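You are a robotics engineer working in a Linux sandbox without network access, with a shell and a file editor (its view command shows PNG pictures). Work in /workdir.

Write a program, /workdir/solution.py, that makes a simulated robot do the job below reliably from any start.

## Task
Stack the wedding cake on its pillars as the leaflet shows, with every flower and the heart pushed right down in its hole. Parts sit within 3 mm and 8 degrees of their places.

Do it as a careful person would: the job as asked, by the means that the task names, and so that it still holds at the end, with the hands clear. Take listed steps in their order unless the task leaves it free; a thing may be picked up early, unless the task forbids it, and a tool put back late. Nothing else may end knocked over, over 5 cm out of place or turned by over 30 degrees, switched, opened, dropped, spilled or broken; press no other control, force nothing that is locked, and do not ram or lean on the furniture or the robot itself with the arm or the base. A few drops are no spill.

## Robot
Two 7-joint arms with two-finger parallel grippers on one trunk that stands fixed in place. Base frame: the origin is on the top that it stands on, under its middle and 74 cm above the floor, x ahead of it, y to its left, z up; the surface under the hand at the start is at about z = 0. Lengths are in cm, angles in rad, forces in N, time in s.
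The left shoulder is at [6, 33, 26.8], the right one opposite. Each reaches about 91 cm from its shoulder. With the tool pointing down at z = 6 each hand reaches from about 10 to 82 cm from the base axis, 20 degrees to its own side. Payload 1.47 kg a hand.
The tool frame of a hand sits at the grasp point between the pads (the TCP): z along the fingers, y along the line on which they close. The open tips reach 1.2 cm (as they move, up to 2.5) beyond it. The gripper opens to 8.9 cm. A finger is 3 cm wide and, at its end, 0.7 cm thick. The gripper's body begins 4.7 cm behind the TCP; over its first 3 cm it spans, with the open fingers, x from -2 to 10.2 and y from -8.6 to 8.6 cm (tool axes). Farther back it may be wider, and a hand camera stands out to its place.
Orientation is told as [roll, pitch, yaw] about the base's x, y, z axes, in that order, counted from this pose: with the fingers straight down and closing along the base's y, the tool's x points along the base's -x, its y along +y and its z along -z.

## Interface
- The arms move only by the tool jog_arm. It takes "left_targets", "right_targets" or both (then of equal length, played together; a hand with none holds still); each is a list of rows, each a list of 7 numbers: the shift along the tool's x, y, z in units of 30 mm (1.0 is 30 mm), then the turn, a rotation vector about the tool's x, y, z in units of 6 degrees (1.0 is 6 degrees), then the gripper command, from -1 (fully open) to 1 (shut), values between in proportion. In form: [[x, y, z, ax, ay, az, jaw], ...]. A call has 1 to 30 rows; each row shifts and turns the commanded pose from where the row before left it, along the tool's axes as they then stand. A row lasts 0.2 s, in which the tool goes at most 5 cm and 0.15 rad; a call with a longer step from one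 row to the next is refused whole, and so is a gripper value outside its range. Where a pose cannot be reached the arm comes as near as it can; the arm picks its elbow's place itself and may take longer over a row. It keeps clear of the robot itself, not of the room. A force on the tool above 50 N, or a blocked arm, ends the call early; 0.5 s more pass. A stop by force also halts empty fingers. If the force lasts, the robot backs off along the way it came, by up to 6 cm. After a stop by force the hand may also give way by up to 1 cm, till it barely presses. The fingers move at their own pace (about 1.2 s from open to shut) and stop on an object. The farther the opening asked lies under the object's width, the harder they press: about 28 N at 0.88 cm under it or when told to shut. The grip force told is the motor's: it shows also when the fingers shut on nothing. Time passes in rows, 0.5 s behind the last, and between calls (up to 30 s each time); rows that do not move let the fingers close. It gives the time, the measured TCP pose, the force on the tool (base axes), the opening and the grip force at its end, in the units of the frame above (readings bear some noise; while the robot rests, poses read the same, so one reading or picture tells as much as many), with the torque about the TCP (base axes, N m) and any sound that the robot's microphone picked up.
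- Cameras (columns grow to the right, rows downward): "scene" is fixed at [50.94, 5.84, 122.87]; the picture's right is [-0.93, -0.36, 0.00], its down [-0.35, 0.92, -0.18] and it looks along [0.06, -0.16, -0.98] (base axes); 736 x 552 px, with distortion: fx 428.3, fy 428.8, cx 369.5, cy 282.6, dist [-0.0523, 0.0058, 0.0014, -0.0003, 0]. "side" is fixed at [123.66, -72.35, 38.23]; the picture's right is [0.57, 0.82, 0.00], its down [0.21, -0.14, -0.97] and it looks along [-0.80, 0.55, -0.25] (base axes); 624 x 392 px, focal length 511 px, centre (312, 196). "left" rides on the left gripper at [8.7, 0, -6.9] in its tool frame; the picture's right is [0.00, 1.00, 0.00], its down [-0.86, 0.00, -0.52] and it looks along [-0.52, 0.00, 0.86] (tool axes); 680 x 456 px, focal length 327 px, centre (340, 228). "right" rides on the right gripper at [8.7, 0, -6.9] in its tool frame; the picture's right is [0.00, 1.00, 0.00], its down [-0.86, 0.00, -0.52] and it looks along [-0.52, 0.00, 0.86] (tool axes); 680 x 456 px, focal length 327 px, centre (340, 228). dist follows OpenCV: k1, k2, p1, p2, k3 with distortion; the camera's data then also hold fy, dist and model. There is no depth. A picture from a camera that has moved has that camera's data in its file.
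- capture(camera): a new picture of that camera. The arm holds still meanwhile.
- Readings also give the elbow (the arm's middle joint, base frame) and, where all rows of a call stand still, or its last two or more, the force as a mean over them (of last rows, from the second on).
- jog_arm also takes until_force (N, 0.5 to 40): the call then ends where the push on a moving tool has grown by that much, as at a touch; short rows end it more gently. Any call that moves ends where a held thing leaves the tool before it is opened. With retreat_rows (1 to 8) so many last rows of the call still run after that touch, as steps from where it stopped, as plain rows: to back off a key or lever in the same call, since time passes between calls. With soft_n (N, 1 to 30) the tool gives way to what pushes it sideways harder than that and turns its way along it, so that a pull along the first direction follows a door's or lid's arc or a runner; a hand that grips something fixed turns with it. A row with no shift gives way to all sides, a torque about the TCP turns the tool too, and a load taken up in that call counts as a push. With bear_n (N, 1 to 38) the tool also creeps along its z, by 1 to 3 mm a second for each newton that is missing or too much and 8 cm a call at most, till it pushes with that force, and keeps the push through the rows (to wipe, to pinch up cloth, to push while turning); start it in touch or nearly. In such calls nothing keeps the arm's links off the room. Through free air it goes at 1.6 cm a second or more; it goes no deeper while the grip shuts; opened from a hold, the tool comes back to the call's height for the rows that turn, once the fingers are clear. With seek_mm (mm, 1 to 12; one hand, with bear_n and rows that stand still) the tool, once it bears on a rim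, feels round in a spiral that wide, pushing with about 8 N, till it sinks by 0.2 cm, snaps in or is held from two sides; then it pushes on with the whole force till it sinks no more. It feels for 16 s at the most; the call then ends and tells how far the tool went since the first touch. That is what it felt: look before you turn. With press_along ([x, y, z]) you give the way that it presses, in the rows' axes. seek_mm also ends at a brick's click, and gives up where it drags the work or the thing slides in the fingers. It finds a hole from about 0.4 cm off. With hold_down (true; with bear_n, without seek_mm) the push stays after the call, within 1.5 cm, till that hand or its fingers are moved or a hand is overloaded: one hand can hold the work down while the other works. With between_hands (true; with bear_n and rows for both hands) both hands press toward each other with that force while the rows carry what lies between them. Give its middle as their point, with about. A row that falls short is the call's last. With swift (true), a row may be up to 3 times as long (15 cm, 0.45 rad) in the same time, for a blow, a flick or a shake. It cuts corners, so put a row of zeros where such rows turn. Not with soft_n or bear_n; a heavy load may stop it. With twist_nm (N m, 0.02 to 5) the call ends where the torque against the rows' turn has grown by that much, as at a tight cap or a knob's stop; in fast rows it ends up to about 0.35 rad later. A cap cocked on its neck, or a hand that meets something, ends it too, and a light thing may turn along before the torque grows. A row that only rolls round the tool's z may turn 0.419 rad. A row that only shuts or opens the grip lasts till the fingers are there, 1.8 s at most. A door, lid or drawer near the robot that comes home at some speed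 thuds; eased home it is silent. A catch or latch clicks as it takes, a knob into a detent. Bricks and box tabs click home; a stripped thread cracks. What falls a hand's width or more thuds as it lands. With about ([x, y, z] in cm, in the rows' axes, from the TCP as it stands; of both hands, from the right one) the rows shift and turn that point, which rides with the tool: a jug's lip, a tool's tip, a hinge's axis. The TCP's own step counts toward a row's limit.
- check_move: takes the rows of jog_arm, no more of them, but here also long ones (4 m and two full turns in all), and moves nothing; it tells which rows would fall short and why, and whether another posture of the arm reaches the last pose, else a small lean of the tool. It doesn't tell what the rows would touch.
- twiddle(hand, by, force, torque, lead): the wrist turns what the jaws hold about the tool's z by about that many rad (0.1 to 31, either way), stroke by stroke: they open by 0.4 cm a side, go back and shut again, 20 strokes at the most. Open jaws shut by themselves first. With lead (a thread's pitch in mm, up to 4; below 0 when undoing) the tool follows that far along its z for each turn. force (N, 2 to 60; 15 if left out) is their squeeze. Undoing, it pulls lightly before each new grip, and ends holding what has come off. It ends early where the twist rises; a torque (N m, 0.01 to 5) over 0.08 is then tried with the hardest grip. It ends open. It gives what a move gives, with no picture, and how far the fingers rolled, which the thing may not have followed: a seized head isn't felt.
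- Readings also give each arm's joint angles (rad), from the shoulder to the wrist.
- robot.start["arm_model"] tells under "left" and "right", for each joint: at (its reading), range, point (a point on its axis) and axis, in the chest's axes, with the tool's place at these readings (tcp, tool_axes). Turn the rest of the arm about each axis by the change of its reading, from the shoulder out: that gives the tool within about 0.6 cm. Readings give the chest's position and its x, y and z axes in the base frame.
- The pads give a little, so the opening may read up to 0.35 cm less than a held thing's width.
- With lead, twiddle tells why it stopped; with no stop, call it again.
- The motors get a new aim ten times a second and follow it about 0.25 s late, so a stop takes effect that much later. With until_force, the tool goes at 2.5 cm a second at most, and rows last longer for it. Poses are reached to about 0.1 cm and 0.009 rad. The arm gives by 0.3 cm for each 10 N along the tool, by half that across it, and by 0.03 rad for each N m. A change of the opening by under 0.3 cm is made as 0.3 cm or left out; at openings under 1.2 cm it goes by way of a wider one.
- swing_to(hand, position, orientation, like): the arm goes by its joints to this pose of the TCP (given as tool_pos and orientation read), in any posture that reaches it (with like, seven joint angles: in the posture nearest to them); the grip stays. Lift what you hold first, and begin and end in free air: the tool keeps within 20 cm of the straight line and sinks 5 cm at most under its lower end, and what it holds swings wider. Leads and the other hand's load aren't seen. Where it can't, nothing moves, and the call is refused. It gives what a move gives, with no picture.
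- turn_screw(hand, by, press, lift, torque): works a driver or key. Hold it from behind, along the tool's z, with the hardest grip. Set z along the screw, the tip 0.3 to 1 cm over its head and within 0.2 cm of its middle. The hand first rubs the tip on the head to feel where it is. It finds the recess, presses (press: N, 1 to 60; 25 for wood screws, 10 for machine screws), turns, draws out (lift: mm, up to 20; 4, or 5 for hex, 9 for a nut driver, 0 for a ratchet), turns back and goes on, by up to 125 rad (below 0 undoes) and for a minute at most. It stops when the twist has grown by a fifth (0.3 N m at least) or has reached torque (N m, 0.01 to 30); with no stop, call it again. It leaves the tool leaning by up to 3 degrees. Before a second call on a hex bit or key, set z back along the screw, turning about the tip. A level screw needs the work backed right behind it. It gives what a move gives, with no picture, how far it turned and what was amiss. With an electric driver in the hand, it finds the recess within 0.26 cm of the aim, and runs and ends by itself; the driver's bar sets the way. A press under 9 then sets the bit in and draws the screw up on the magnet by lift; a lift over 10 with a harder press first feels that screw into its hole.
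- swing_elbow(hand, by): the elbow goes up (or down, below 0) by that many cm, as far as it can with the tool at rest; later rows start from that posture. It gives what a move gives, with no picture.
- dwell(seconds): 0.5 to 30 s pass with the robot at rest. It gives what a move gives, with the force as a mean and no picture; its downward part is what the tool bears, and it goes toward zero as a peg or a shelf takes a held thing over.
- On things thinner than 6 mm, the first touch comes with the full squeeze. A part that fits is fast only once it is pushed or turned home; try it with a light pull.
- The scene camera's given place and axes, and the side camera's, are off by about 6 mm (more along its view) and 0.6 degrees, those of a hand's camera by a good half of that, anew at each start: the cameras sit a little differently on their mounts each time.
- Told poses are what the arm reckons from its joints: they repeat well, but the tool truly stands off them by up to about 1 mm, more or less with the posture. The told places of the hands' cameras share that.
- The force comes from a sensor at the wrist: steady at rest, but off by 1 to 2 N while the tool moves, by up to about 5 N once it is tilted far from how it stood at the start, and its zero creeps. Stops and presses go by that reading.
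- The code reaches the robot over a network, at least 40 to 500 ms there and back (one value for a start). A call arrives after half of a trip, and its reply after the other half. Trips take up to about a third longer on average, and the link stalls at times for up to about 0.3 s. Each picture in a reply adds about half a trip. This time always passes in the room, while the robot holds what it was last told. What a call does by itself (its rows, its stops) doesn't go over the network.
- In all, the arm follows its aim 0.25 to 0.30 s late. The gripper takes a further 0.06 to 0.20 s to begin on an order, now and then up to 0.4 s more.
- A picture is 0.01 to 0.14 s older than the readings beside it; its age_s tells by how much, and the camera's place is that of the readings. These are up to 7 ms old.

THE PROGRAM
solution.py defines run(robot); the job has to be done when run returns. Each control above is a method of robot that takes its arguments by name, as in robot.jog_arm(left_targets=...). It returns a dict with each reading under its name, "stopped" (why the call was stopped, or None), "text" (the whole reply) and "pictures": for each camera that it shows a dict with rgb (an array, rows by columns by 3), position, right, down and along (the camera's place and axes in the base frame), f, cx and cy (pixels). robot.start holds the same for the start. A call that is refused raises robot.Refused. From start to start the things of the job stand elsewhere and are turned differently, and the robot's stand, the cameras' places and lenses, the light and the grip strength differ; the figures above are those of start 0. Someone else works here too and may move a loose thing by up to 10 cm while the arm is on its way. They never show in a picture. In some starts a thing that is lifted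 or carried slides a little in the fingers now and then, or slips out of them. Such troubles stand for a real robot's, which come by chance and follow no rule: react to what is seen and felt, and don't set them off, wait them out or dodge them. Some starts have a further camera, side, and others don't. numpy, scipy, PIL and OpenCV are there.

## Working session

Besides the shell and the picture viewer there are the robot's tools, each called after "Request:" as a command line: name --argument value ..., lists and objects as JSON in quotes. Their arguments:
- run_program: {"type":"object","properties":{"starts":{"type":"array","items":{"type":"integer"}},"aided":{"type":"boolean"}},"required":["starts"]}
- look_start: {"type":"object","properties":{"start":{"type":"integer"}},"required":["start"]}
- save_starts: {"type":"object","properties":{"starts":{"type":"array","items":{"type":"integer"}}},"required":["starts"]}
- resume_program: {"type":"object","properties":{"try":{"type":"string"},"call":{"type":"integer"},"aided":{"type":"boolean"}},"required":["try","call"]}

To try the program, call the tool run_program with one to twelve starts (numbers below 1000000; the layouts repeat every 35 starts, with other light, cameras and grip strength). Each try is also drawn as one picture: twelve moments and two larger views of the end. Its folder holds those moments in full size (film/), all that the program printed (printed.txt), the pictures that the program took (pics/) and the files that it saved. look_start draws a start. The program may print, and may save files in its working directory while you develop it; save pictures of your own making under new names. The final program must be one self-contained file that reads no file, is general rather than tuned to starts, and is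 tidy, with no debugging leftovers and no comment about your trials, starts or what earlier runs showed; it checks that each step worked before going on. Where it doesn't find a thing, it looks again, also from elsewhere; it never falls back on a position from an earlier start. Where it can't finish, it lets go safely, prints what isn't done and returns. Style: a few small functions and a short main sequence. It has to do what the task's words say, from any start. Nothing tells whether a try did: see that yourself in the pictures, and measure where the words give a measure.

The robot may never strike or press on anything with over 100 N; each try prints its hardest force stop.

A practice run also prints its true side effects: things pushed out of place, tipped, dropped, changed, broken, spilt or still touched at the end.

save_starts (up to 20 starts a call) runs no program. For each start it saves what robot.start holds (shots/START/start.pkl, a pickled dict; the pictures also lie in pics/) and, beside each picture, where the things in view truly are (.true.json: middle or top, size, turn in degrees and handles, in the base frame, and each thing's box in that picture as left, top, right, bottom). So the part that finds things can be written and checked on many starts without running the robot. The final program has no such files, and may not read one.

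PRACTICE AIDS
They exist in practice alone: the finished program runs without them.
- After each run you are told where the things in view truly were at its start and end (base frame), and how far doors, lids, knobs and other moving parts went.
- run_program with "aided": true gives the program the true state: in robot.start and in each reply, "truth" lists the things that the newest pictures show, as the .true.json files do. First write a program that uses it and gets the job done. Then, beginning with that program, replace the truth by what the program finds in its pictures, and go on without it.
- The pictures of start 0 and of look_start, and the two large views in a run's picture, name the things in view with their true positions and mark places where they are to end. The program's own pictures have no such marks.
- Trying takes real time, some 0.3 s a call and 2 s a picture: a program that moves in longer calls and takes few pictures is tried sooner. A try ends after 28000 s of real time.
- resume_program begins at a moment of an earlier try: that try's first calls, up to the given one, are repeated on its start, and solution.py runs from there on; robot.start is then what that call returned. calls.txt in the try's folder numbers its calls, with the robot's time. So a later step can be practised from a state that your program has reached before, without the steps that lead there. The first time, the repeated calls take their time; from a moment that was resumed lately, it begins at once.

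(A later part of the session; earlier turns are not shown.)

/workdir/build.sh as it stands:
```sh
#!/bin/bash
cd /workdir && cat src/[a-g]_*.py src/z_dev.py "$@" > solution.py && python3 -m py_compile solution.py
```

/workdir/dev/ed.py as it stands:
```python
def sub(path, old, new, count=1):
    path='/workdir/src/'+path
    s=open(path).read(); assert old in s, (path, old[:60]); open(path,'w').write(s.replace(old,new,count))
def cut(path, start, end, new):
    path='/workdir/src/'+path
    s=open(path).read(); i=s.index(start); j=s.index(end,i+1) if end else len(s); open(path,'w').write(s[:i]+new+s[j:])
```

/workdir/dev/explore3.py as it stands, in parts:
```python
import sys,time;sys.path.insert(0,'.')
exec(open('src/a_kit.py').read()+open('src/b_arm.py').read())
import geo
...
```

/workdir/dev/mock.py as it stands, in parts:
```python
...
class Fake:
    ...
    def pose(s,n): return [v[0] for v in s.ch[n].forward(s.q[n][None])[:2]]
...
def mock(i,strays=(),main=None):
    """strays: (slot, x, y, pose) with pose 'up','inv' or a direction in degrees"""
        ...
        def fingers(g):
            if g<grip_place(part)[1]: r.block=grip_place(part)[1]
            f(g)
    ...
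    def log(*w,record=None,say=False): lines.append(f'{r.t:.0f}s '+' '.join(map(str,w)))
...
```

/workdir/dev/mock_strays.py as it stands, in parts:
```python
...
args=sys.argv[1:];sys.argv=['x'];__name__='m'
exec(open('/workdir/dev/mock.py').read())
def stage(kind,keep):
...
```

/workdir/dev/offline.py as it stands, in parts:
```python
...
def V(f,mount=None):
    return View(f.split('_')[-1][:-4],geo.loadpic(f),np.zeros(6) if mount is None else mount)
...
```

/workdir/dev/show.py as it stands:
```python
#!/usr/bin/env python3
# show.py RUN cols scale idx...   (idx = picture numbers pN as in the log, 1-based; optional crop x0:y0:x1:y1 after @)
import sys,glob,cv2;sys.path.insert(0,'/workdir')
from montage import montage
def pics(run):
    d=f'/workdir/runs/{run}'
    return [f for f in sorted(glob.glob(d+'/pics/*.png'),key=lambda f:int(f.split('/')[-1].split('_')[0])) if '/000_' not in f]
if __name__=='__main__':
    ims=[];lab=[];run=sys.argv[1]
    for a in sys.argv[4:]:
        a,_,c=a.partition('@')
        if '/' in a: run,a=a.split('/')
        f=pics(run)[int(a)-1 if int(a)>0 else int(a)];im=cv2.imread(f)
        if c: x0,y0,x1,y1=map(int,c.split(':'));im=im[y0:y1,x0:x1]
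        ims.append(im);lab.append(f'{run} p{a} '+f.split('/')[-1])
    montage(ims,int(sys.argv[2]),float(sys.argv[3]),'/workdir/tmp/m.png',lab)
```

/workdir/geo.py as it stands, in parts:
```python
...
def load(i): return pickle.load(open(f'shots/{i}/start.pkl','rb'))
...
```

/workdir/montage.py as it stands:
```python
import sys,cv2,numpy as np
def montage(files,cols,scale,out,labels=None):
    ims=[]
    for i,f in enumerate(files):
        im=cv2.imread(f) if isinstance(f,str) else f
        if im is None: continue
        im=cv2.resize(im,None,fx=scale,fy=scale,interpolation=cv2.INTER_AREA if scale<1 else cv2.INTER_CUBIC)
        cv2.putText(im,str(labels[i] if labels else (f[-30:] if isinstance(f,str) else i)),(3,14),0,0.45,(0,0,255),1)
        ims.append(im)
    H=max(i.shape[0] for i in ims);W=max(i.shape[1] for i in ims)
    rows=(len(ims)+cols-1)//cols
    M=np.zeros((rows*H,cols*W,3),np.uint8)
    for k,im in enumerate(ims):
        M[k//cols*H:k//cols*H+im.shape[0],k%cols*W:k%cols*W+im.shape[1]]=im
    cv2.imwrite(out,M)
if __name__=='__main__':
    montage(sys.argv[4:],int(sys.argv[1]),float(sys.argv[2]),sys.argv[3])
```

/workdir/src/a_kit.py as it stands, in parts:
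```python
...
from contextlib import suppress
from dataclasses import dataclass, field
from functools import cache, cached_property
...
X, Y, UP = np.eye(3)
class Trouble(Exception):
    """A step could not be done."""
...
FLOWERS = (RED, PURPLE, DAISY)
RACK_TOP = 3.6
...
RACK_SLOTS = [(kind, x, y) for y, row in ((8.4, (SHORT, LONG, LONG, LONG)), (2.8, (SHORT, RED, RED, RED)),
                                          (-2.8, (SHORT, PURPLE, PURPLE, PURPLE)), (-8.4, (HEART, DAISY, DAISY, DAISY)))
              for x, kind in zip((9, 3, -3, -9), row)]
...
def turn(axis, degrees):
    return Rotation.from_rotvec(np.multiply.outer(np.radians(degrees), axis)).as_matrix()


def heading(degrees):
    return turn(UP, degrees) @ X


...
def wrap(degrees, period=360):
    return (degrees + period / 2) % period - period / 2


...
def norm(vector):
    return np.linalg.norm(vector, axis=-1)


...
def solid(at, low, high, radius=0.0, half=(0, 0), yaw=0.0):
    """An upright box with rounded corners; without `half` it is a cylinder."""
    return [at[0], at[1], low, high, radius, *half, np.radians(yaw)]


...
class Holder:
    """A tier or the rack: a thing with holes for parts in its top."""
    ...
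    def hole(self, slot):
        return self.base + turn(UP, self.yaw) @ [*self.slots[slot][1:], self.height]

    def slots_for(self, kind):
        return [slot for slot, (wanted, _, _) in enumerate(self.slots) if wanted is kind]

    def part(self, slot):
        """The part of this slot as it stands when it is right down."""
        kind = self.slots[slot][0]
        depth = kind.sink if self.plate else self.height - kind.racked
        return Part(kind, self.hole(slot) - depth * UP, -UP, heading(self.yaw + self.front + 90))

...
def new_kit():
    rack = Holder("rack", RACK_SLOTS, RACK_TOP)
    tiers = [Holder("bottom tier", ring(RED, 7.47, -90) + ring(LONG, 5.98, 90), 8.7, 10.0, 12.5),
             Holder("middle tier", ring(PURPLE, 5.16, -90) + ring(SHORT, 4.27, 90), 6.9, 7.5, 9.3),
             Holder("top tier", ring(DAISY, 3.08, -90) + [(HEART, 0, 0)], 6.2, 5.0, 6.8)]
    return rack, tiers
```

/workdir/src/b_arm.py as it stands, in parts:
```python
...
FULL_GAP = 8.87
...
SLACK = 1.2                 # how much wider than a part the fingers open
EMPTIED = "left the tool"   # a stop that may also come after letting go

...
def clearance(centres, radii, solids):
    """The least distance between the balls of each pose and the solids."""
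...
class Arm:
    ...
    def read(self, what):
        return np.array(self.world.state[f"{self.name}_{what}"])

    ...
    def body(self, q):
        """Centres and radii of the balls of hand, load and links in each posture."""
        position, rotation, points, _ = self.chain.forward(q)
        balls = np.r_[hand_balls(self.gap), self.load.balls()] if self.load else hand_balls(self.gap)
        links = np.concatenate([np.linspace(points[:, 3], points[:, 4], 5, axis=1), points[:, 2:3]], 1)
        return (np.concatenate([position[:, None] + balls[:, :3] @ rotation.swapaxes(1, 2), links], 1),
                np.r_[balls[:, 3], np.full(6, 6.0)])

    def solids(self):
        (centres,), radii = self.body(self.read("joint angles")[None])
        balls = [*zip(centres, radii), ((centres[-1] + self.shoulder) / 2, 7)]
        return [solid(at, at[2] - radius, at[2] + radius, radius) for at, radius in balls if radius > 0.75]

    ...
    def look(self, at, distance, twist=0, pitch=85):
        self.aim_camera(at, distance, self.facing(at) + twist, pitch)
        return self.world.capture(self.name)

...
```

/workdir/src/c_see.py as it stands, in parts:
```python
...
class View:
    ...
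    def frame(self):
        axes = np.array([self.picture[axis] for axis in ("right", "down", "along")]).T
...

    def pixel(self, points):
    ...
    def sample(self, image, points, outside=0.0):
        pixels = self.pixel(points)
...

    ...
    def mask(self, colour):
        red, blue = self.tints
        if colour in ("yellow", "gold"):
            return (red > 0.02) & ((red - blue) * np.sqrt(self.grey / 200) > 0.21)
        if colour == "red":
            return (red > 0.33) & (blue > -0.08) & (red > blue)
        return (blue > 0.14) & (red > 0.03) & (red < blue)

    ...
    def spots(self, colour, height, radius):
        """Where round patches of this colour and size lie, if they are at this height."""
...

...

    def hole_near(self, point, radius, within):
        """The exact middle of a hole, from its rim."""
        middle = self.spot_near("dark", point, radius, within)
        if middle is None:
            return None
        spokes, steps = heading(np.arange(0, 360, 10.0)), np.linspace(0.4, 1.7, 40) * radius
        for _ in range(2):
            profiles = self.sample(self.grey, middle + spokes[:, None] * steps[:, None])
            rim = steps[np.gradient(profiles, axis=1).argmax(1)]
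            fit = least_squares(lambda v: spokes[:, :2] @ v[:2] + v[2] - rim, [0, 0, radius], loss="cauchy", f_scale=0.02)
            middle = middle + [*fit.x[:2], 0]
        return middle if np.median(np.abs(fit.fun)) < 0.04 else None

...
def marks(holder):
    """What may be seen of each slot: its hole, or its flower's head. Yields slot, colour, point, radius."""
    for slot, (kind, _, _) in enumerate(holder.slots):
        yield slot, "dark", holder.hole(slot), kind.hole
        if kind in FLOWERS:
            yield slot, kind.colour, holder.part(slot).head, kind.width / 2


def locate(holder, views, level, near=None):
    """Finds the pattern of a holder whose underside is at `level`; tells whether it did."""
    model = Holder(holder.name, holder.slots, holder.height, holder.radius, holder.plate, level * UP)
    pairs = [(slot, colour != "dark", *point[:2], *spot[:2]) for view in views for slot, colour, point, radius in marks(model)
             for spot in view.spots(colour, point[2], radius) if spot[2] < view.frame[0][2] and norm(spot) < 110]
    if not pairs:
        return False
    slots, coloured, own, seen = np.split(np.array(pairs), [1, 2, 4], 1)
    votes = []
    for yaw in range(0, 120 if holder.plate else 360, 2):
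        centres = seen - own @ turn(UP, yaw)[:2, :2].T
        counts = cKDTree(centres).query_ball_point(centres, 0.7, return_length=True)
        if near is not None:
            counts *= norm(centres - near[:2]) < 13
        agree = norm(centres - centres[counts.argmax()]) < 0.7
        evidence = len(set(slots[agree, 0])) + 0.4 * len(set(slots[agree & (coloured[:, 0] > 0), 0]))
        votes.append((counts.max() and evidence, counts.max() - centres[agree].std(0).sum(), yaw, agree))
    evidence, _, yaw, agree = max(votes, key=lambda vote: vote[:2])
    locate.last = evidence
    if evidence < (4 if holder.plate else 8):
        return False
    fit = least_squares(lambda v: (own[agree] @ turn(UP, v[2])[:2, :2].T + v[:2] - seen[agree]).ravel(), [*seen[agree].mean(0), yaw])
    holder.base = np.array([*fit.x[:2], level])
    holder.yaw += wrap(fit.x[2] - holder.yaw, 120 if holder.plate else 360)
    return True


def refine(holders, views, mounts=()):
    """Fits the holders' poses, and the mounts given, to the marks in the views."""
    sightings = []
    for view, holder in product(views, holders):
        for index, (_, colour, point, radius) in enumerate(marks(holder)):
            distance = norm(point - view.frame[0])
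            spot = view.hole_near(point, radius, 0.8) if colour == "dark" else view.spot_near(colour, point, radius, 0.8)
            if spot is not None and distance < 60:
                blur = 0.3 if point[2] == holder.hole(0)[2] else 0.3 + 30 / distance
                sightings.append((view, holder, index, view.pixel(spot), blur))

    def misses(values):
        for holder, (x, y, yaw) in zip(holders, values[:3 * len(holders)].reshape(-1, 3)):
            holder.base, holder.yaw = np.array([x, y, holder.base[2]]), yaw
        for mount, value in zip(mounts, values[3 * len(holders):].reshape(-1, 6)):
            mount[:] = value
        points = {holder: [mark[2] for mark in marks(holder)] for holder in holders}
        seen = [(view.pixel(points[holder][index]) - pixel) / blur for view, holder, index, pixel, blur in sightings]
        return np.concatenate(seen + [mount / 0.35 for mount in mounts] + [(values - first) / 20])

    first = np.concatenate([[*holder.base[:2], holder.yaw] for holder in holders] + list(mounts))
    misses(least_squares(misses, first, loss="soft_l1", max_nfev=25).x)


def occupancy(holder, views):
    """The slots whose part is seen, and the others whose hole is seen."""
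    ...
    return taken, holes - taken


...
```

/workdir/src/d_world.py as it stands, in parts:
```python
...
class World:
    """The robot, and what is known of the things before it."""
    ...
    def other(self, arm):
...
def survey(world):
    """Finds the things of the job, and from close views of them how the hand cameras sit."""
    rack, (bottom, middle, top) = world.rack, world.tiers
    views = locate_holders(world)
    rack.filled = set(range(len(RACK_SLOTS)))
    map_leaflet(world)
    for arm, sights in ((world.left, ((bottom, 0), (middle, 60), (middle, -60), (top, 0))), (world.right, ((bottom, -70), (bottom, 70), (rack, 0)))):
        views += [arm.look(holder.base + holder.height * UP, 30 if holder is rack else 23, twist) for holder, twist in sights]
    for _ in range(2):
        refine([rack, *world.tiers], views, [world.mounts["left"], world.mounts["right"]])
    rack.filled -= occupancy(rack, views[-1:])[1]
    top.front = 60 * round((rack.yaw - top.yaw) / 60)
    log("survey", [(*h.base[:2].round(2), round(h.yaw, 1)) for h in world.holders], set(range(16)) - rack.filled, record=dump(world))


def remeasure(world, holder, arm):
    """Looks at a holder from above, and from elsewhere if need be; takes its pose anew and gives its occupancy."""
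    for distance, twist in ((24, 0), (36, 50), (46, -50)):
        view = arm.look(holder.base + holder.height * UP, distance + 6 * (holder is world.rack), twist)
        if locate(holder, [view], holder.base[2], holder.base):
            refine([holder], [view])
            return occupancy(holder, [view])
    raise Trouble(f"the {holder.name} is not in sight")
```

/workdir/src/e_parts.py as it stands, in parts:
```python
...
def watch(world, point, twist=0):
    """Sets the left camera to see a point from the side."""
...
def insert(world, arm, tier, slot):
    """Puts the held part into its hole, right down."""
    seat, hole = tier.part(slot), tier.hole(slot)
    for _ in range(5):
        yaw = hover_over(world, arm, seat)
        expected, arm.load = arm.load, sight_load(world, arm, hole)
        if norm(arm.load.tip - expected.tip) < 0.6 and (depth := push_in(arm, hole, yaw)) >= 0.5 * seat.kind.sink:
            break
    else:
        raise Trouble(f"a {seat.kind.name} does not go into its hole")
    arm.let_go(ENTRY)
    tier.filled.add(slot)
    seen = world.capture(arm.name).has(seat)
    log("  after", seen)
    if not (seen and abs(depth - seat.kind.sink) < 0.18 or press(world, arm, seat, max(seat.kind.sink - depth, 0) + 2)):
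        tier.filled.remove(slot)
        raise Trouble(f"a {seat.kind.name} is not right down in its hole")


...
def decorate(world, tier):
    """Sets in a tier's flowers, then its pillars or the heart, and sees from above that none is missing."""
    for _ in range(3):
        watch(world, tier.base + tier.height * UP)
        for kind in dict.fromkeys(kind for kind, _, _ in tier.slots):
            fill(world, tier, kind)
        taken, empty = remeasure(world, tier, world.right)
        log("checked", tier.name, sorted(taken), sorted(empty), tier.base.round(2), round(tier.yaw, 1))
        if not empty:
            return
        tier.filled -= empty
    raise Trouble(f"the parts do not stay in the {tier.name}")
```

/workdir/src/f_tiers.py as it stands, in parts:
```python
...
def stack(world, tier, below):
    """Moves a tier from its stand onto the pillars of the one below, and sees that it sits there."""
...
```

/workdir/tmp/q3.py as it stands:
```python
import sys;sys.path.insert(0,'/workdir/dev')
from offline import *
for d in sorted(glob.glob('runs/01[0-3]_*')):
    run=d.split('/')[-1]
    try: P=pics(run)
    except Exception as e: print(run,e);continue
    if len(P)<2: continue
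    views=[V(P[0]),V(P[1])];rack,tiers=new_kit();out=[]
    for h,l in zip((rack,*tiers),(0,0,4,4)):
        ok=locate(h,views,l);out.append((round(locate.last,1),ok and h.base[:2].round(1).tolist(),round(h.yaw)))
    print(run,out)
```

View /workdir/tmp/m.png

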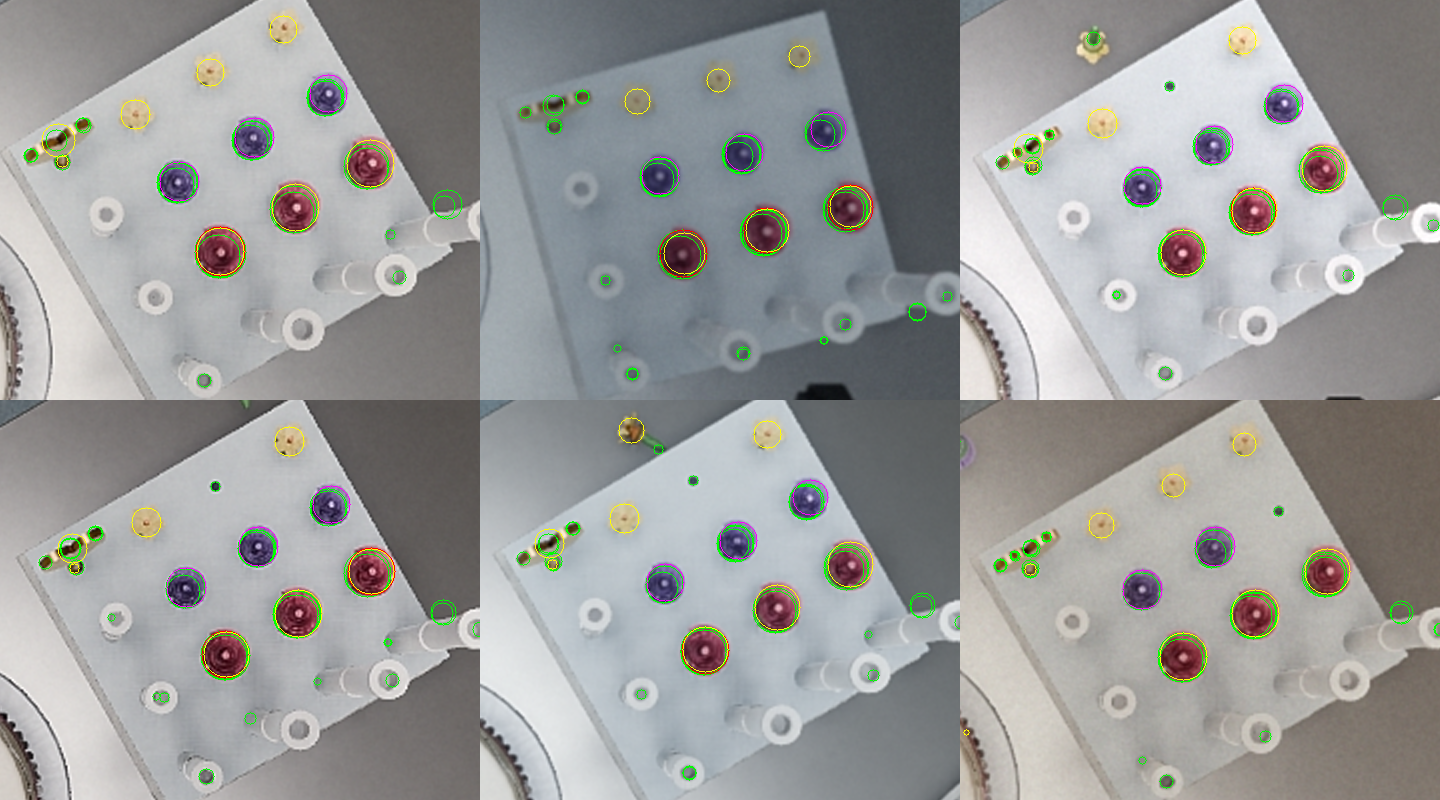

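```bash
cd /workdir && python3 - <<'EOF'
import sys;sys.path.insert(0,'dev')
from ed import sub,cut
s=open('src/c_see.py').read()
a=s.index('def locate(');b=s.index('def refine(')
s=s[:a]+'''def locate(holder, views, level, near=None):
    """Finds the pattern of a holder whose underside is at `level`; tells whether it did. A head counts more than a hole."""
    model = Holder(holder.name, holder.slots, holder.height, holder.radius, holder.plate, level * UP)
    pairs = [(slot, 1.1 if colour == "dark" else 1.5, *point[:2], *spot[:2]) for view in views for slot, colour, point, radius in marks(model)
             for spot in view.spots(colour, point[2], radius) if spot[2] < view.frame[0][2] and norm(spot) < 110]
    if not pairs:
        return False
    (slots, weights), own, seen = np.array(pairs)[:, :2].T, np.array(pairs)[:, 2:4], np.array(pairs)[:, 4:]
    period, votes = 120 if holder.plate else 360, []
    for yaw in range(0, period, 2):
        centres = seen - own @ turn(UP, yaw)[:2, :2].T
        tree, support = cKDTree(centres), np.zeros((len(pairs), len(holder.slots)))
        close = tree.sparse_distance_matrix(tree, 0.7, output_type="ndarray")
        np.maximum.at(support, (close["i"], slots[close["j"]].astype(int)), weights[close["j"]] - close["v"] / 5)
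        evidence = support.sum(1) * (near is None or norm(centres - near[:2]) < 13)
        votes.append((evidence.max(), yaw, norm(centres - centres[evidence.argmax()]) < 0.7))
    evidence, yaw, agree = max(votes, key=lambda vote: vote[0])
    locate.last = evidence, max(v[0] for v in votes if abs(wrap(v[1] - yaw, period)) > 15)
    if evidence < (4 if holder.plate else 9.5):
        return False
    fit = least_squares(lambda v: (own[agree] @ turn(UP, v[2])[:2, :2].T + v[:2] - seen[agree]).ravel(), [*seen[agree].mean(0), yaw])
    holder.base = np.array([*fit.x[:2], level])
    holder.yaw += wrap(fit.x[2] - holder.yaw, period)
    return True


'''+s[b:]
open('src/c_see.py','w').write(s)
sub('c_see.py','return (red > 0.02) & ((red - blue)','return (red > 0.02) & (blue < -0.08) & ((red - blue)')
EOF
./build.sh; sed -i 's/round(locate.last,1)/np.round(locate.last,1).tolist()/' tmp/q3.py; time python3 tmp/q3.py | tr -d ' '
```

```text
010_start0[([14.3,8.4],[65.3,-28.0],135),([6.5,4.1],[47.7,-6.4],18),([6.6,3.6],[24.2,8.1],22),([4.4,2.9],[24.2,28.1],22)]
010_start3[([13.2,8.5],[64.7,-28.1],136),([6.4,3.6],[50.3,-3.8],-19),([6.5,3.6],[24.7,6.2],21),([4.4,2.9],[25.1,26.5],21)]
010_start6[([14.2,8.2],[64.5,-28.0],136),([6.6,3.6],[47.1,-5.7],-10),([6.5,3.6],[23.9,7.6],16),([4.4,2.6],[26.0,28.0],16)]
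011_start1[([13.9,7.7],[65.0,-28.1],135),([6.5,3.6],[44.7,-8.8],7),([6.5,3.6],[21.5,9.2],13),([4.4,3.1],[24.4,29.4],14)]
011_start10[([15.5,8.6],[61.2,-31.8],135),([6.5,3.6],[43.5,-11.4],14),([6.6,3.6],[20.5,3.0],16),([4.4,3.2],[22.6,23.0],16)]
011_start11[([12.9,6.6],[64.8,-28.2],136),([6.3,3.5],[44.5,-7.2],18),([6.4,3.2],[22.8,5.2],19),([4.4,2.6],[23.9,25.8],19)]
011_start17[([13.1,9.5],[65.5,-28.1],135),([6.2,3.5],[47.5,-6.3],23),([6.5,3.5],[20.8,8.5],12),([4.4,3.1],[24.4,28.7],12)]
011_start2[([14.9,9.2],[64.8,-28.3],135),([6.5,3.5],[48.8,-3.3],18),([6.5,3.5],[23.9,7.5],16),([4.4,3.1],[25.9,27.7],16)]
011_start21[([13.6,9.6],[58.5,-28.5],136),([6.5,3.6],[35.4,-10.2],16),([6.5,3.5],[16.4,6.3],16),([4.4,4.2],[19.3,26.3],14)]
011_start22[([13.5,7.4],[65.4,-28.6],137),([6.4,3.5],[46.1,-5.1],-13),([6.5,3.2],[20.2,7.6],11),([4.4,3.1],[24.3,27.7],11)]
011_start24[([12.9,9.6],[65.0,-27.7],136),([6.5,3.5],[46.9,-5.5],20),([6.5,3.6],[22.8,6.6],15),([4.4,2.6],[25.2,26.6],15)]
011_start28[([13.6,8.5],[64.6,-28.2],136),([6.4,3.6],[42.2,-9.8],13),([6.5,3.5],[22.4,6.8],17),([4.4,3.1],[24.3,27.0],17)]
011_start4[([12.9,8.4],[65.1,-27.8],136),([6.4,3.5],[44.5,-9.4],19),([6.5,4.2],[24.3,8.3],19),([4.4,4.2],[25.1,28.6],20)]
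011_start7[([13.9,8.7],[65.0,-28.5],135),([6.4,3.6],[43.8,-8.5],17),([6.5,3.4],[22.4,5.6],12),([4.4,3.1],[25.9,25.9],12)]
011_start8[([14.0,8.4],[65.3,-28.3],136),([6.4,3.5],[42.6,-9.8],20),([6.4,3.6],[22.1,7.0],12),([4.4,3.1],[25.4,27.3],13)]
012_start1[([12.8,8.5],[65.0,-28.1],135),([6.4,3.6],[44.7,-8.8],7),([6.5,3.6],[21.5,9.1],13),([4.4,3.2],[24.3,29.4],14)]
012_start11[([12.9,6.6],[64.8,-28.2],136),([6.3,3.5],[44.5,-7.2],18),([6.4,3.2],[22.8,5.2],19),([4.4,2.6],[23.9,25.8],19)]
012_start22[([14.6,7.3],[65.4,-28.7],137),([6.4,3.5],[46.1,-5.1],-14),([6.5,3.2],[20.2,7.6],11),([4.4,3.5],[24.3,27.7],11)]
012_start4[([14.0,7.7],[65.1,-27.8],135),([6.4,3.5],[44.5,-9.4],19),([6.5,3.2],[24.3,8.3],19),([4.4,4.1],[25.1,28.6],19)]
013_start17[([13.2,8.6],[65.5,-28.2],135),([6.4,3.5],[47.4,-6.0],22),([6.5,3.1],[20.9,8.5],12),([4.4,3.1],[24.4,28.7],12)]
013_start28[([12.5,6.6],[64.6,-28.2],136),([6.5,3.5],[42.3,-9.8],13),([6.5,3.3],[22.4,6.8],17),([4.4,3.1],[24.3,27.0],17)]
013_start5[([14.9,9.5],[65.1,-27.7],135),([6.3,3.6],[49.1,-5.9],15),([6.5,3.6],[22.0,7.1],15),([4.4,3.1],[24.6,27.2],15)]
013_start7[([12.9,10.5],[64.9,-28.5],135),([6.4,3.5],[43.8,-8.5],17),([6.5,3.6],[22.4,5.6],12),([4.4,3.2],[25.9,25.8],12)]
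real	0m12.883s
user	0m12.857s
sys	0m0.141s
```

```bash
cd /workdir && python3 - <<'EOF'
import sys;sys.path.insert(0,'dev')
from ed import sub,cut
sub('c_see.py','''        if kind in FLOWERS:
            yield slot, kind.colour''','''        if kind in FLOWERS and slot in holder.filled:
            yield slot, kind.colour''')
sub('c_see.py','''model = Holder(holder.name, holder.slots, holder.height, holder.radius, holder.plate, level * UP)''','''model = replace(holder, base=level * UP, yaw=0.0)''')
sub('a_kit.py','from dataclasses import dataclass, field','from dataclasses import dataclass, field, replace')
sub('a_kit.py','rack = Holder("rack", RACK_SLOTS, RACK_TOP)','rack = Holder("rack", RACK_SLOTS, RACK_TOP, filled=set(range(len(RACK_SLOTS))))')
sub('d_world.py','''    rack.filled = set(range(len(RACK_SLOTS)))
''','')
EOF
./build.sh; python3 tmp/q3.py | tr -d ' ' | sed -E 's/,\[[0-9.-]+,[0-9.-]+\],-?[0-9]+\)/)/g' | paste - - 
```

```text
010_start0[([14.3,8.4]),([6.5,4.1]),([6.6,3.2]),([4.4,2.2])]	010_start3[([13.2,8.5]),([6.4,3.1]),([6.5,3.2]),([4.4,2.2])]
010_start6[([14.2,8.2]),([6.6,2.2]),([6.5,3.2]),([4.4,2.2])]	011_start1[([13.9,7.7]),([6.5,3.1]),([6.5,3.2]),([4.4,3.1])]
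011_start10[([15.5,8.6]),([6.5,3.2]),([6.6,3.2]),([4.4,3.2])]	011_start11[([12.9,6.6]),([6.3,3.1]),([6.4,3.2]),([4.4,2.2])]
011_start17[([13.1,9.5]),([6.2,3.2]),([6.5,3.2]),([4.4,3.1])]	011_start2[([14.9,9.2]),([6.5,3.2]),([6.5,3.2]),([4.4,3.1])]
011_start21[([13.6,9.6]),([6.5,3.1]),([6.5,3.2]),([4.4,4.2])]	011_start22[([13.5,7.4]),([6.4,3.2]),([6.5,3.2]),([4.4,3.1])]
011_start24[([12.9,9.6]),([6.5,3.1]),([6.5,3.2]),([4.4,2.2])]	011_start28[([13.6,8.5]),([6.4,3.1]),([6.5,3.2]),([4.4,3.1])]
011_start4[([12.9,8.4]),([6.4,3.1]),([6.5,4.2]),([4.4,4.2])]	011_start7[([13.9,8.7]),([6.4,2.2]),([6.5,3.2]),([4.4,3.1])]
011_start8[([14.0,8.4]),([6.4,3.1]),([6.4,3.2]),([4.4,3.1])]	012_start1[([12.8,8.5]),([6.4,3.1]),([6.5,3.2]),([4.4,3.2])]
012_start11[([12.9,6.6]),([6.3,3.1]),([6.4,3.2]),([4.4,2.2])]	012_start22[([14.6,7.3]),([6.4,3.2]),([6.5,3.2]),([4.4,3.2])]
012_start4[([14.0,7.7]),([6.4,3.2]),([6.5,3.2]),([4.4,4.1])]	013_start17[([13.2,8.6]),([6.4,3.1]),([6.5,3.1]),([4.4,3.1])]
013_start28[([12.5,6.6]),([6.5,3.1]),([6.5,3.3]),([4.4,3.1])]	013_start5[([14.9,9.5]),([6.3,3.1]),([6.5,3.1]),([4.4,3.1])]
013_start7[([12.9,10.5]),([6.4,3.2]),([6.5,3.2]),([4.4,3.2])]	
```

```bash
cd /workdir && cat > tmp/q5.py <<'EOF'
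import sys;sys.path.insert(0,'/workdir/dev')
from offline import *
ims=[]
for run in ('011_start21','011_start4'):
  row=[]
  for n in (0,1):
    v=V(pics(run)[n]);im=np.ascontiguousarray(v.picture['rgb'][...,::-1])
    for p in v.spots('dark',10.2,.35): cv2.circle(im,tuple(np.round(v.pixel(p)).astype(int)),6,(0,255,0),1)
    row.append(im)
  ims.append(np.hstack(row))
cv2.imwrite('tmp/m.png',np.vstack(ims))
EOF
python3 tmp/q5.py
```

```text
(no output)
```

View /workdir/tmp/m.png

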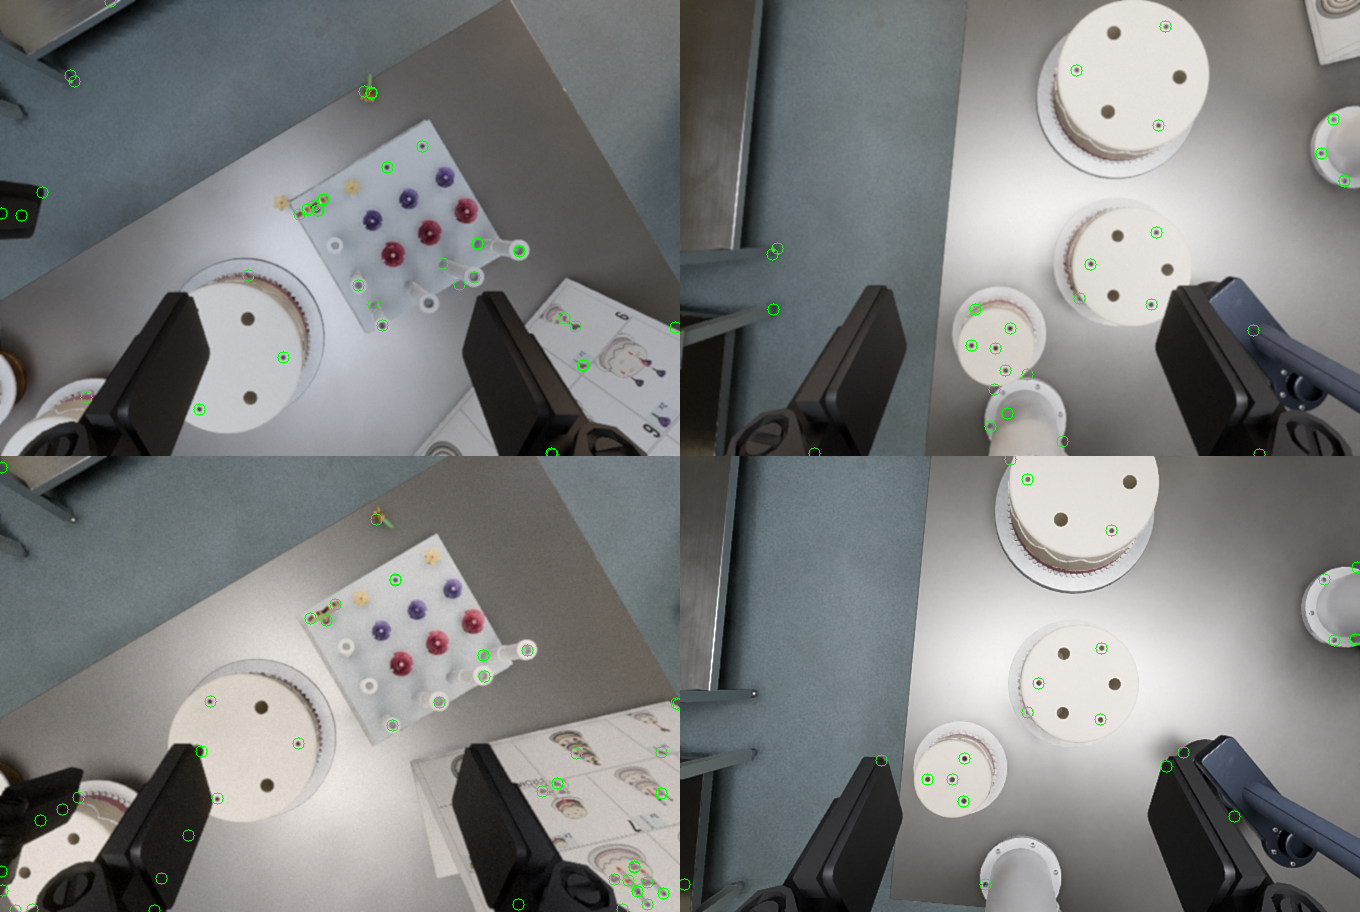

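```bash
cd /workdir && python3 - <<'EOF'
import sys;sys.path.insert(0,'dev')
from ed import sub,cut
sub('c_see.py','''    def hole_near(self''','''    def plain_round(self, point, radius):
        """Whether the level surface round a disc is plain, as it is round a hole."""
        around = self.sample(self.grey, point + (radius + 0.7) * heading(np.arange(0, 360, 30.0)))
        return around.min() > 0.75 * around.max()

    def hole_near(self''')
sub('c_see.py','''             for spot in view.spots(colour, point[2], radius) if spot[2] < view.frame[0][2] and norm(spot) < 110]''','''             for spot in view.spots(colour, point[2], radius) if norm(spot) < 110 and (colour != "dark" or view.plain_round(spot, radius))]''')
cut('d_world.py','def remeasure(','    raise Trouble(f"the {holder.name} is not in sight")','''def remeasure(world, holder, arm):
    """Looks at a holder from above, and from elsewhere if need be; takes its pose anew and gives its occupancy."""
    if not arm.load:
        arm.fingers(FULL_GAP)
    views = []
    for distance, twist in ((24, 0), (30, 70), (42, -70)):
        views.append(arm.look(holder.base + holder.height * UP, distance + 6 * (holder is world.rack), twist))
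        taken, empty = occupancy(holder, views)
        if not empty and len(taken) >= len(holder.slots) - 1:
            return taken, empty
        if locate(holder, views, holder.base[2], holder.base):
            refine([holder], views)
            return occupancy(holder, views)
''')
EOF
tail -22 src/d_world.py; cat dev/ed.py; ./build.sh; python3 tmp/q3.py | tr -d ' ' | sed -E 's/,\[[0-9.-]+,[0-9.-]+\],-?[0-9]+\)/)/g' | paste - - 
```

```text
        refine([rack, *world.tiers], views, [world.mounts["left"], world.mounts["right"]])
    rack.filled -= occupancy(rack, views[-1:])[1]
    top.front = 60 * round((rack.yaw - top.yaw) / 60)
    log("survey", [(*h.base[:2].round(2), round(h.yaw, 1)) for h in world.holders], set(range(16)) - rack.filled, record=dump(world))


def remeasure(world, holder, arm):
    """Looks at a holder from above, and from elsewhere if need be; takes its pose anew and gives its occupancy."""
    if not arm.load:
        arm.fingers(FULL_GAP)
    views = []
    for distance, twist in ((24, 0), (30, 70), (42, -70)):
        views.append(arm.look(holder.base + holder.height * UP, distance + 6 * (holder is world.rack), twist))
        taken, empty = occupancy(holder, views)
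        if not empty and len(taken) >= len(holder.slots) - 1:
            return taken, empty
        if locate(holder, views, holder.base[2], holder.base):
            refine([holder], views)
            return occupancy(holder, views)
    raise Trouble(f"the {holder.name} is not in sight")


def sub(path, old, new, count=1):
    path='/workdir/src/'+path
    s=open(path).read(); assert old in s, (path, old[:60]); open(path,'w').write(s.replace(old,new,count))
def cut(path, start, end, new):
    path='/workdir/src/'+path
    s=open(path).read(); i=s.index(start); j=s.index(end,i+1) if end else len(s); open(path,'w').write(s[:i]+new+s[j:])
010_start0[([14.3,8.4]),([6.5,2.2]),([6.6,2.2]),([4.4,2.2])]	010_start3[([13.2,8.5]),([6.4,2.2]),([6.5,2.2]),([4.4,2.2])]
010_start6[([14.2,7.7]),([6.5,2.2]),([6.5,2.2]),([4.4,2.2])]	011_start1[([13.4,7.7]),([6.5,3.1]),([6.5,2.2]),([4.4,2.2])]
011_start10[([15.5,7.5]),([6.5,3.2]),([6.6,3.2]),([4.4,3.2])]	011_start11[([12.9,6.6]),([6.2,2.2]),([6.4,2.2]),([4.4,2.2])]
011_start17[([12.1,9.5]),([6.2,2.2]),([6.5,3.1]),([4.4,2.2])]	011_start2[([13.9,8.1]),([6.5,2.2]),([6.5,2.2]),([4.4,2.2])]
011_start21[([12.5,9.6]),([6.5,2.2]),([6.5,2.2]),([4.4,3.2])]	011_start22[([13.5,6.4]),([6.4,2.2]),([6.4,3.1]),([4.4,2.2])]
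011_start24[([12.9,9.6]),([6.5,2.2]),([6.5,2.2]),([4.4,2.2])]	011_start28[([13.6,8.3]),([6.4,2.2]),([6.5,3.1]),([4.4,2.2])]
011_start4[([12.9,8.4]),([6.4,2.2]),([6.5,3.1]),([4.4,3.2])]	011_start7[([13.5,8.7]),([6.4,2.2]),([6.5,2.2]),([4.4,2.2])]
011_start8[([14.0,8.4]),([6.4,2.2]),([6.4,2.2]),([4.4,2.2])]	012_start1[([12.8,8.5]),([6.4,2.2]),([6.5,3.2]),([4.4,2.2])]
012_start11[([12.9,6.6]),([6.2,2.2]),([6.4,2.2]),([4.4,2.2])]	012_start22[([14.6,7.3]),([6.4,2.2]),([6.4,2.2]),([4.4,2.2])]
012_start4[([12.9,7.7]),([6.4,3.2]),([6.5,2.2]),([4.4,3.2])]	013_start17[([12.1,7.5]),([6.2,2.2]),([6.5,3.1]),([4.4,3.1])]
013_start28[([12.5,6.6]),([6.5,2.2]),([6.5,2.2]),([4.4,2.2])]	013_start5[([13.9,9.5]),([6.3,2.2]),([6.5,2.2]),([4.4,3.0])]
013_start7[([12.9,10.5]),([6.4,2.2]),([6.5,2.2]),([4.4,3.1])]	
```

```bash
cd /workdir && cat dev/mock.py; nproc
```

```text
# kinematic stand-in for the robot: checks planning only
exec(open('/workdir/dev/offline.py').read())
import os;os.chdir('/workdir')
class Fake:
    class Refused(Exception): pass
    def __init__(s,i):
        s.start=geo.load(i);s.ch={n:Chain(s.start,n) for n in('left','right')};s.q={n:np.array(s.start[n+'_joint angles']) for n in s.ch}
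        s.gap={n:8.87 for n in s.ch};s.block=0;s.t=0;s.cpu=time.process_time();s.notes=[];s.w=0
        for c in s.ch.values():
            c.low[3]=0.05;c.low[6],c.high[6]=-3,3;c.high[0]=3
    def pose(s,n): return [v[0] for v in s.ch[n].forward(s.q[n][None])[:2]]
    def reply(s,dt,stopped=None):
        now=time.process_time();s.t+=dt+.3+now-s.cpu;s.cpu=now;r=dict(stopped=stopped,t=s.t)
        for n in s.ch:
            p,R=s.pose(n);r.update({n+'_tool_pos':p,n+'_orientation':Rotation.from_matrix(R@TOOL_DOWN).as_euler('xyz'),n+'_joint angles':s.q[n],n+'_finger_gap':s.gap[n],n+'_finger_force':0,n+'_contact_force':np.array([0,0,-s.w])})
        return r
    def swing_to(s,hand,position,orientation,like):
        R=Rotation.from_euler('xyz',orientation).as_matrix()@TOOL_DOWN
        q,ok=s.ch[hand].inverse(np.array([position]),R[None],np.array([like]),10)
        if not ok[0]: raise s.Refused('no ik')
        d=np.abs(q[0]-s.q[hand]).max();s.q[hand]=q[0];return s.reply(1+d*1.1)
    def jog_arm(s,left_targets=None,right_targets=None,**g):
        dt=.5
        for n,rows in(('left',left_targets),('right',right_targets)):
            if not rows: continue
            p,R=s.pose(n);dt=.5
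            for r in rows:
                p=p+R@np.array(r[:3])*3;R=R@Rotation.from_rotvec(np.array(r[3:6])*6,degrees=True).as_matrix()
                q,ok=s.ch[n].inverse(p[None],R[None],s.q[n][None],6);s.q[n]=q[0];dt+=max(.2,norm(np.array(r[:3]))*3/2.5*('until_force' in g))
                if not ok[0]: s.notes.append(f'short {n} {p.round()}')
                want=(1-r[6])*8.87/2
                if n=='right' and want>s.block+.3 and s.gap[n]<=s.block+.01: s.block=0
                new=max(want,s.block*(n=='right'));dt+=abs(new-s.gap[n])*.14+.4*(abs(new-s.gap[n])>.1);s.gap[n]=new
        return s.reply(dt)
    def dwell(s,seconds): return s.reply(seconds+.5)
    def capture(s,camera):
        p,R=s.pose(camera);A=R@turn(Y,-CAMERA_SLANT)
        return dict(s.reply(.2),pictures={camera:dict(rgb=np.zeros((456,680,3),np.uint8)[:],f=327,cx=340,cy=228,position=p+R@CAMERA_AT,right=A[:,1],down=-A[:,0],along=A[:,2])})
def layout(i):
    T={t['name']:t for t in geo.truth(i)};return [(np.array(T[n]['centre'][:2]),T[n]['yaw']) for n in('bottom cake tier','middle cake tier','top cake tier')]
LEAF=[solid(np.array([37,-34])+u*np.array([21,-32])+v*np.array([-.836,-.548])*16,0,v*26+3,4.5) for u in np.linspace(0,1,9) for v in np.linspace(.15,.95,4)]
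def mock(i,strays=(),main=None):
    """strays: (slot, x, y, pose) with pose 'up','inv' or a direction in degrees"""
    G=globals();r=Fake(i);L=layout(i);off={10:(-3.6,-3.5),16:(-3.6,-3.5),18:(-3.6,-3.5),29:(-3.6,-3.5),31:(-3.6,-3.5),21:(-7.1,0)}.get(i,(0,0))
    true=[]
    for slot,x,y,how in strays:
        k=RACK_SLOTS[slot][0]
        a=-UP if how=='up' else UP if how=='inv' else (heading(how)*np.cos(.38)-UP*np.sin(.38) if k in FLOWERS else heading(how))
        hz=k.length-k.head if how=='up' else k.head if how=='inv' else k.width/2 if k is not HEART else .45
        true.append(Part(k,np.array([x,y,hz])+a*(k.length-k.head),a,UP if k is HEART else X))
    def locate_holders(w):
        look_down(w.right,56,-20);look_down(w.left,29,14);G['W']=w
        w.rack.base=np.array([65.05+off[0],-28.28+off[1],0]);w.rack.yaw=135
        for t,(c,y),z in zip(w.tiers,L,(0,4,4)): t.base=np.array([*c,z]);t.yaw=y%120
        return []
    def map_leaflet(w):
        x,y,_=w.right.shoulder;[look_down(w.right,x+a,y+b,58) for a,b in((48,-12),(41,-4),(33,3))];w.fixed+=LEAF
    def occupancy(h,v): return set(h.filled),({s[0] for s in strays} if not h.plate else set(range(len(h.slots))))-(set(h.filled) if h.plate else set())
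    def spot_loose(w,views):
        if len(views)>1:
            while true: w.loose.append(true.pop())
    def heads(a,b,kind,known=()): return [p.head for p in G['W'].loose if p.kind is kind]
    def flower_at(head,kind,views):
        p=min(G['W'].loose,key=lambda p:norm(p.head-head));a=p.axis
        if abs(a[2])<.6 and kind in FLOWERS:
            a=heading(bearing(a))*np.cos(.38)-UP*np.sin(.38);return Part(kind,np.array([*p.head[:2],kind.width/2])+a*(kind.length-kind.head),a,X)
        return Part(kind,p.tip.copy(),a,p.face)
    real_pick=G.setdefault('REAL_PICK',G['pick'])
    def pick(w,arm,part,solids):
        f=arm.fingers
        def fingers(g):
            if g<grip_place(part)[1]: r.block=grip_place(part)[1]
            f(g)
        arm.fingers=fingers
        try: real_pick(w,arm,part,solids)
        finally: del arm.fingers
    ws=iter([0,4,4,4]*9);Cradle.weight=lambda s:(s.world.call('dwell',seconds=.5),next(ws))[1]
    View.has=lambda s,p:p.kind is not HEART or p.tip[2]<20;View.coloured=lambda s,p:1.;View.line_up=lambda s,h,r:True
    real_press=G.setdefault('REAL_PRESS',G['press'])
    real_push=G.setdefault('REAL_PUSH',G['push_in'])
    lines=[]
    def log(*w,record=None,say=False): lines.append(f'{r.t:.0f}s '+' '.join(map(str,w)))
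    G.update(locate_holders=locate_holders,map_leaflet=map_leaflet,occupancy=occupancy,refine=lambda *a:None,locate=lambda *a:True,spot_loose=spot_loose,heads=heads,flower_at=flower_at,
             refit=lambda p,v,r:p,pick=pick,log=log,dump=lambda w:None,press=lambda *a:real_press(*a) or True,push_in=lambda arm,*a:min(real_push(arm,*a),arm.load.kind.sink))
    World.call=_plain_call
    t=time.process_time()
    try: (main or run)(r)
    except Exception as e:
        import traceback;lines.append('CRASH '+traceback.format_exc()[-600:])
    return lines,r,time.process_time()-t
if __name__=='__main__':
    for i in map(int,sys.argv[1:]):
        lines,r,t=mock(i)
        print(i,f'sim {r.t:.0f} cpu {t:.0f}',r.notes[:3],[l for l in lines if any(k in l for k in('RETRY','TROUBLE','CRASH','unusable'))],flush=True)
    if len(sys.argv)==2: print('\n'.join(l[:170] for l in lines))
2
```

```bash
cd /workdir && python3 - <<'EOF'
import sys;sys.path.insert(0,'dev')
from ed import sub,cut
sub('b_arm.py','''EMPTIED =''','''APART = 3.5                 # the robot keeps its arms about this far from each other
EMPTIED =''')
sub('b_arm.py','''        return [solid(at, at[2] - radius, at[2] + radius, radius) for at, radius in balls if radius > 0.75]''',
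'''        return [solid(at, at[2] - radius - APART, at[2] + radius + APART, radius + APART) for at, radius in balls if radius > 0.75]''')
sub('e_parts.py','''    seat, hole = tier.part(slot), tier.hole(slot)
    for _ in range(5):''','''    seat, hole = tier.part(slot), tier.hole(slot)
    watch(world, hole)
    for _ in range(5):''')
sub('e_parts.py','''        watch(world, tier.base + tier.height * UP)
        for kind in''','''        for kind in''')
s=open('dev/mock.py').read()
s=s.replace('''        d=np.abs(q[0]-s.q[hand]).max();s.q[hand]''','''        if 'W' in globals() and W.robot is s:
            arm=getattr(W,hand);oth=W.other(arm);(c,),rad=oth.body(s.q[oth.name][None]);raw=[solid(a,a[2]-r,a[2]+r,r) for a,r in zip(c,rad) if r>.75]
            room=clearance(*arm.body(np.linspace(s.q[hand],q[0],12)),raw);s.least=min(getattr(s,'least',99),room[1:].min())
            if room[1:].min()<3: s.notes.append(f'{s.t:.0f}s {hand} near {room.min():.1f}')
        d=np.abs(q[0]-s.q[hand]).max();s.q[hand]''')
s=s.replace("f'sim {r.t:.0f} cpu {t:.0f}'","f'sim {r.t:.0f} cpu {t:.0f} least {r.least:.1f}'")
s=s.replace("    def occupancy(h,v): return set(h.filled),({s[0] for s in strays} if not h.plate else set(range(len(h.slots))))-(set(h.filled) if h.plate else set())","    def occupancy(h,v): return set(h.filled)-({s[0] for s in strays} if not h.plate else set()),({s[0] for s in strays} if not h.plate else set(range(len(h.slots))))-(set(h.filled) if h.plate else set())")
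open('dev/mock.py','w').write(s)
EOF
./build.sh; (timeout 560 python3 dev/mock.py 0 5 7 15 17 21 > tmp/ma.txt 2>&1 &) ; timeout 560 python3 dev/mock.py 28 18 10 3 29 31 > tmp/mb.txt 2>&1; sleep 5; cat tmp/ma.txt tmp/mb.txt | cut -c1-250
```

```text
0 sim 602 cpu 32 least 6.4 [] []
5 sim 597 cpu 31 least 7.1 [] []
7 sim 601 cpu 31 least 6.9 [] []
15 sim 610 cpu 31 least 5.3 ['short left [53. -6. 30.]', 'short left [54. -6. 32.]', 'short left [54. -6. 33.]'] []
17 sim 600 cpu 28 least 6.1 [] []
Stopped: the right hand finds no clear way.
Not done: the middle tier is not on its pillars.
Not done: the middle tier lacks small rose, small rose, small rose, short pillar, short pillar, short pillar.
Not done: the top tier is not on its pillars.
Not done: the top tier lacks daisy, daisy, daisy, heart.
21 sim 226 cpu 13 least 6.1 [] ['221s TROUBLE the right hand finds no clear way']
28 sim 601 cpu 32 least 6.9 [] []
18 sim 604 cpu 31 least 5.5 ['short left [12. 11.  8.]', 'short left [12. 11.  7.]', 'short left [12. 11.  6.]'] []
10 sim 599 cpu 31 least 7.1 ['short right [13. -6.  8.]', 'short right [13. -6.  7.]'] []
3 sim 610 cpu 33 least 6.1 ['short left [62. -3. 14.]', 'short left [62. -3. 14.]', 'short left [62. -3. 16.]'] []
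29 sim 601 cpu 28 least 5.9 [] []
31 sim 604 cpu 32 least 5.4 [] []
```

```bash
cd /workdir && cat > tmp/q6.py <<'EOF'
import sys;sys.argv=sys.argv[:1]+sys.argv[1:]
src=open('/workdir/dev/mock.py').read().split("if __name__")[0]
src=src.replace("s.notes.append(f'short {n} {p.round()}')","s.notes.append(f'{s.t:.0f}s short {n} {p.round()} err {norm(s.pose(n)[0]-p):.2f} q {q[0].round(2)}')")
exec(src)
def only_stack(r):
    w=World(r);b,m,t=w.tiers
    try:
        survey(w)
        for lo,hi in((b,m),(m,t)):
            lo.filled=set(range(6));watch(w,lo.hole(5));w.rack.filled-=set(w.rack.slots_for(lo.slots[0][0])+w.rack.slots_for(lo.slots[3][0]));remeasure(w,lo,w.right)
            stack(w,hi,lo)
    except Trouble as e:
        import traceback;log('TROUBLE',traceback.format_exc()[-400:])
for i in map(int,sys.argv[1:]):
    lines,r,t=mock(i,main=only_stack)
    print(i,round(r.least,1),[l.split('carry ')[1].split(' tier')[0]+l.split('spin')[1] for l in lines if 'carry' in l and 'spin' in l],r.notes[:1],r.notes[-1:],[l for l in lines if 'TROUBLE' in l or 'CRASH' in l],flush=True)
EOF
python3 tmp/q6.py 21 15 18 10 3; python3 - <<'EOF'
import sys;sys.path.insert(0,'/workdir');sys.path.insert(0,'/workdir/dev')
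import geo;print(geo.load(0)['arm_model']['left']['range'])
EOF
```

```text
21 6.1 ['middle 0.0 [-5.0, 175.0]'] [] [] ['66s TROUBLE Traceback (most recent call last):\n  File "/workdir/tmp/q6.py", line 11, in only_stack\n    stack(w,hi,lo)\n    ~~~~~^^^^^^^^^\n  File "<string>", line 1350, in stack\n  File "<string>", line 1310, in reach_for\n  File "<string>", line 413, in travel\n  File "<string>", line 383, in route\nTrouble: the right hand finds no clear way\n']
15 5.3 ['middle 90.0 [-10.0, 170.0]', 'top -30.0 [40.0, 220.0]'] ['175s short left [53. -6. 30.] err 0.65 q [ 0.48  0.86  0.38  0.58 -0.07  1.91  0.92]'] ['175s short left [54. -6. 36.] err 3.86 q [ 0.46  0.79  0.42  0.58 -0.09  1.98  0.96]'] []
18 5.5 ['middle -1.0 [130.0, 310.0]', 'top -1.0 [45.0, 225.0]'] ['73s short left [12. 11.  8.] err 0.44 q [ 1.54 -0.72  0.01  3.11 -0.47  0.75  1.04]'] ['73s short left [12. 11.  4.] err 1.50 q [ 1.41 -0.47  0.07  3.11 -0.64  0.49  1.19]'] []
10 7.3 ['middle -2.0 [45.0, 230.0]', 'top -2.0 [45.0, 225.0]'] ['69s short right [13. -6.  8.] err 0.33 q [ 1.14 -0.59  0.27  3.11  0.68  0.35 -0.13]'] ['69s short right [13. -6.  7.] err 0.37 q [ 1.2  -0.49  0.23  3.11  0.75  0.25 -0.18]'] []
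3 6.1 ['middle -40.0 [45.0, 225.0]', 'top 80.0 [50.0, 230.0]'] ['104s short left [62. -3. 14.] err 0.13 q [ 0.51  1.17  0.02  0.44  0.12  1.73 -2.53]'] ['106s short left [63. -3. 24.] err 3.14 q [ 0.47  1.02  0.17  0.45 -0.    1.86 -2.48]'] []
[[-3.05433, 3.05433], [-2.02458, 2.05949], [-3.05433, 3.05433], [-0.05236, 3.15905], [-3.05433, 3.05433], [-1.65806, 3.10669], [-3.05433, 3.05433]]
```

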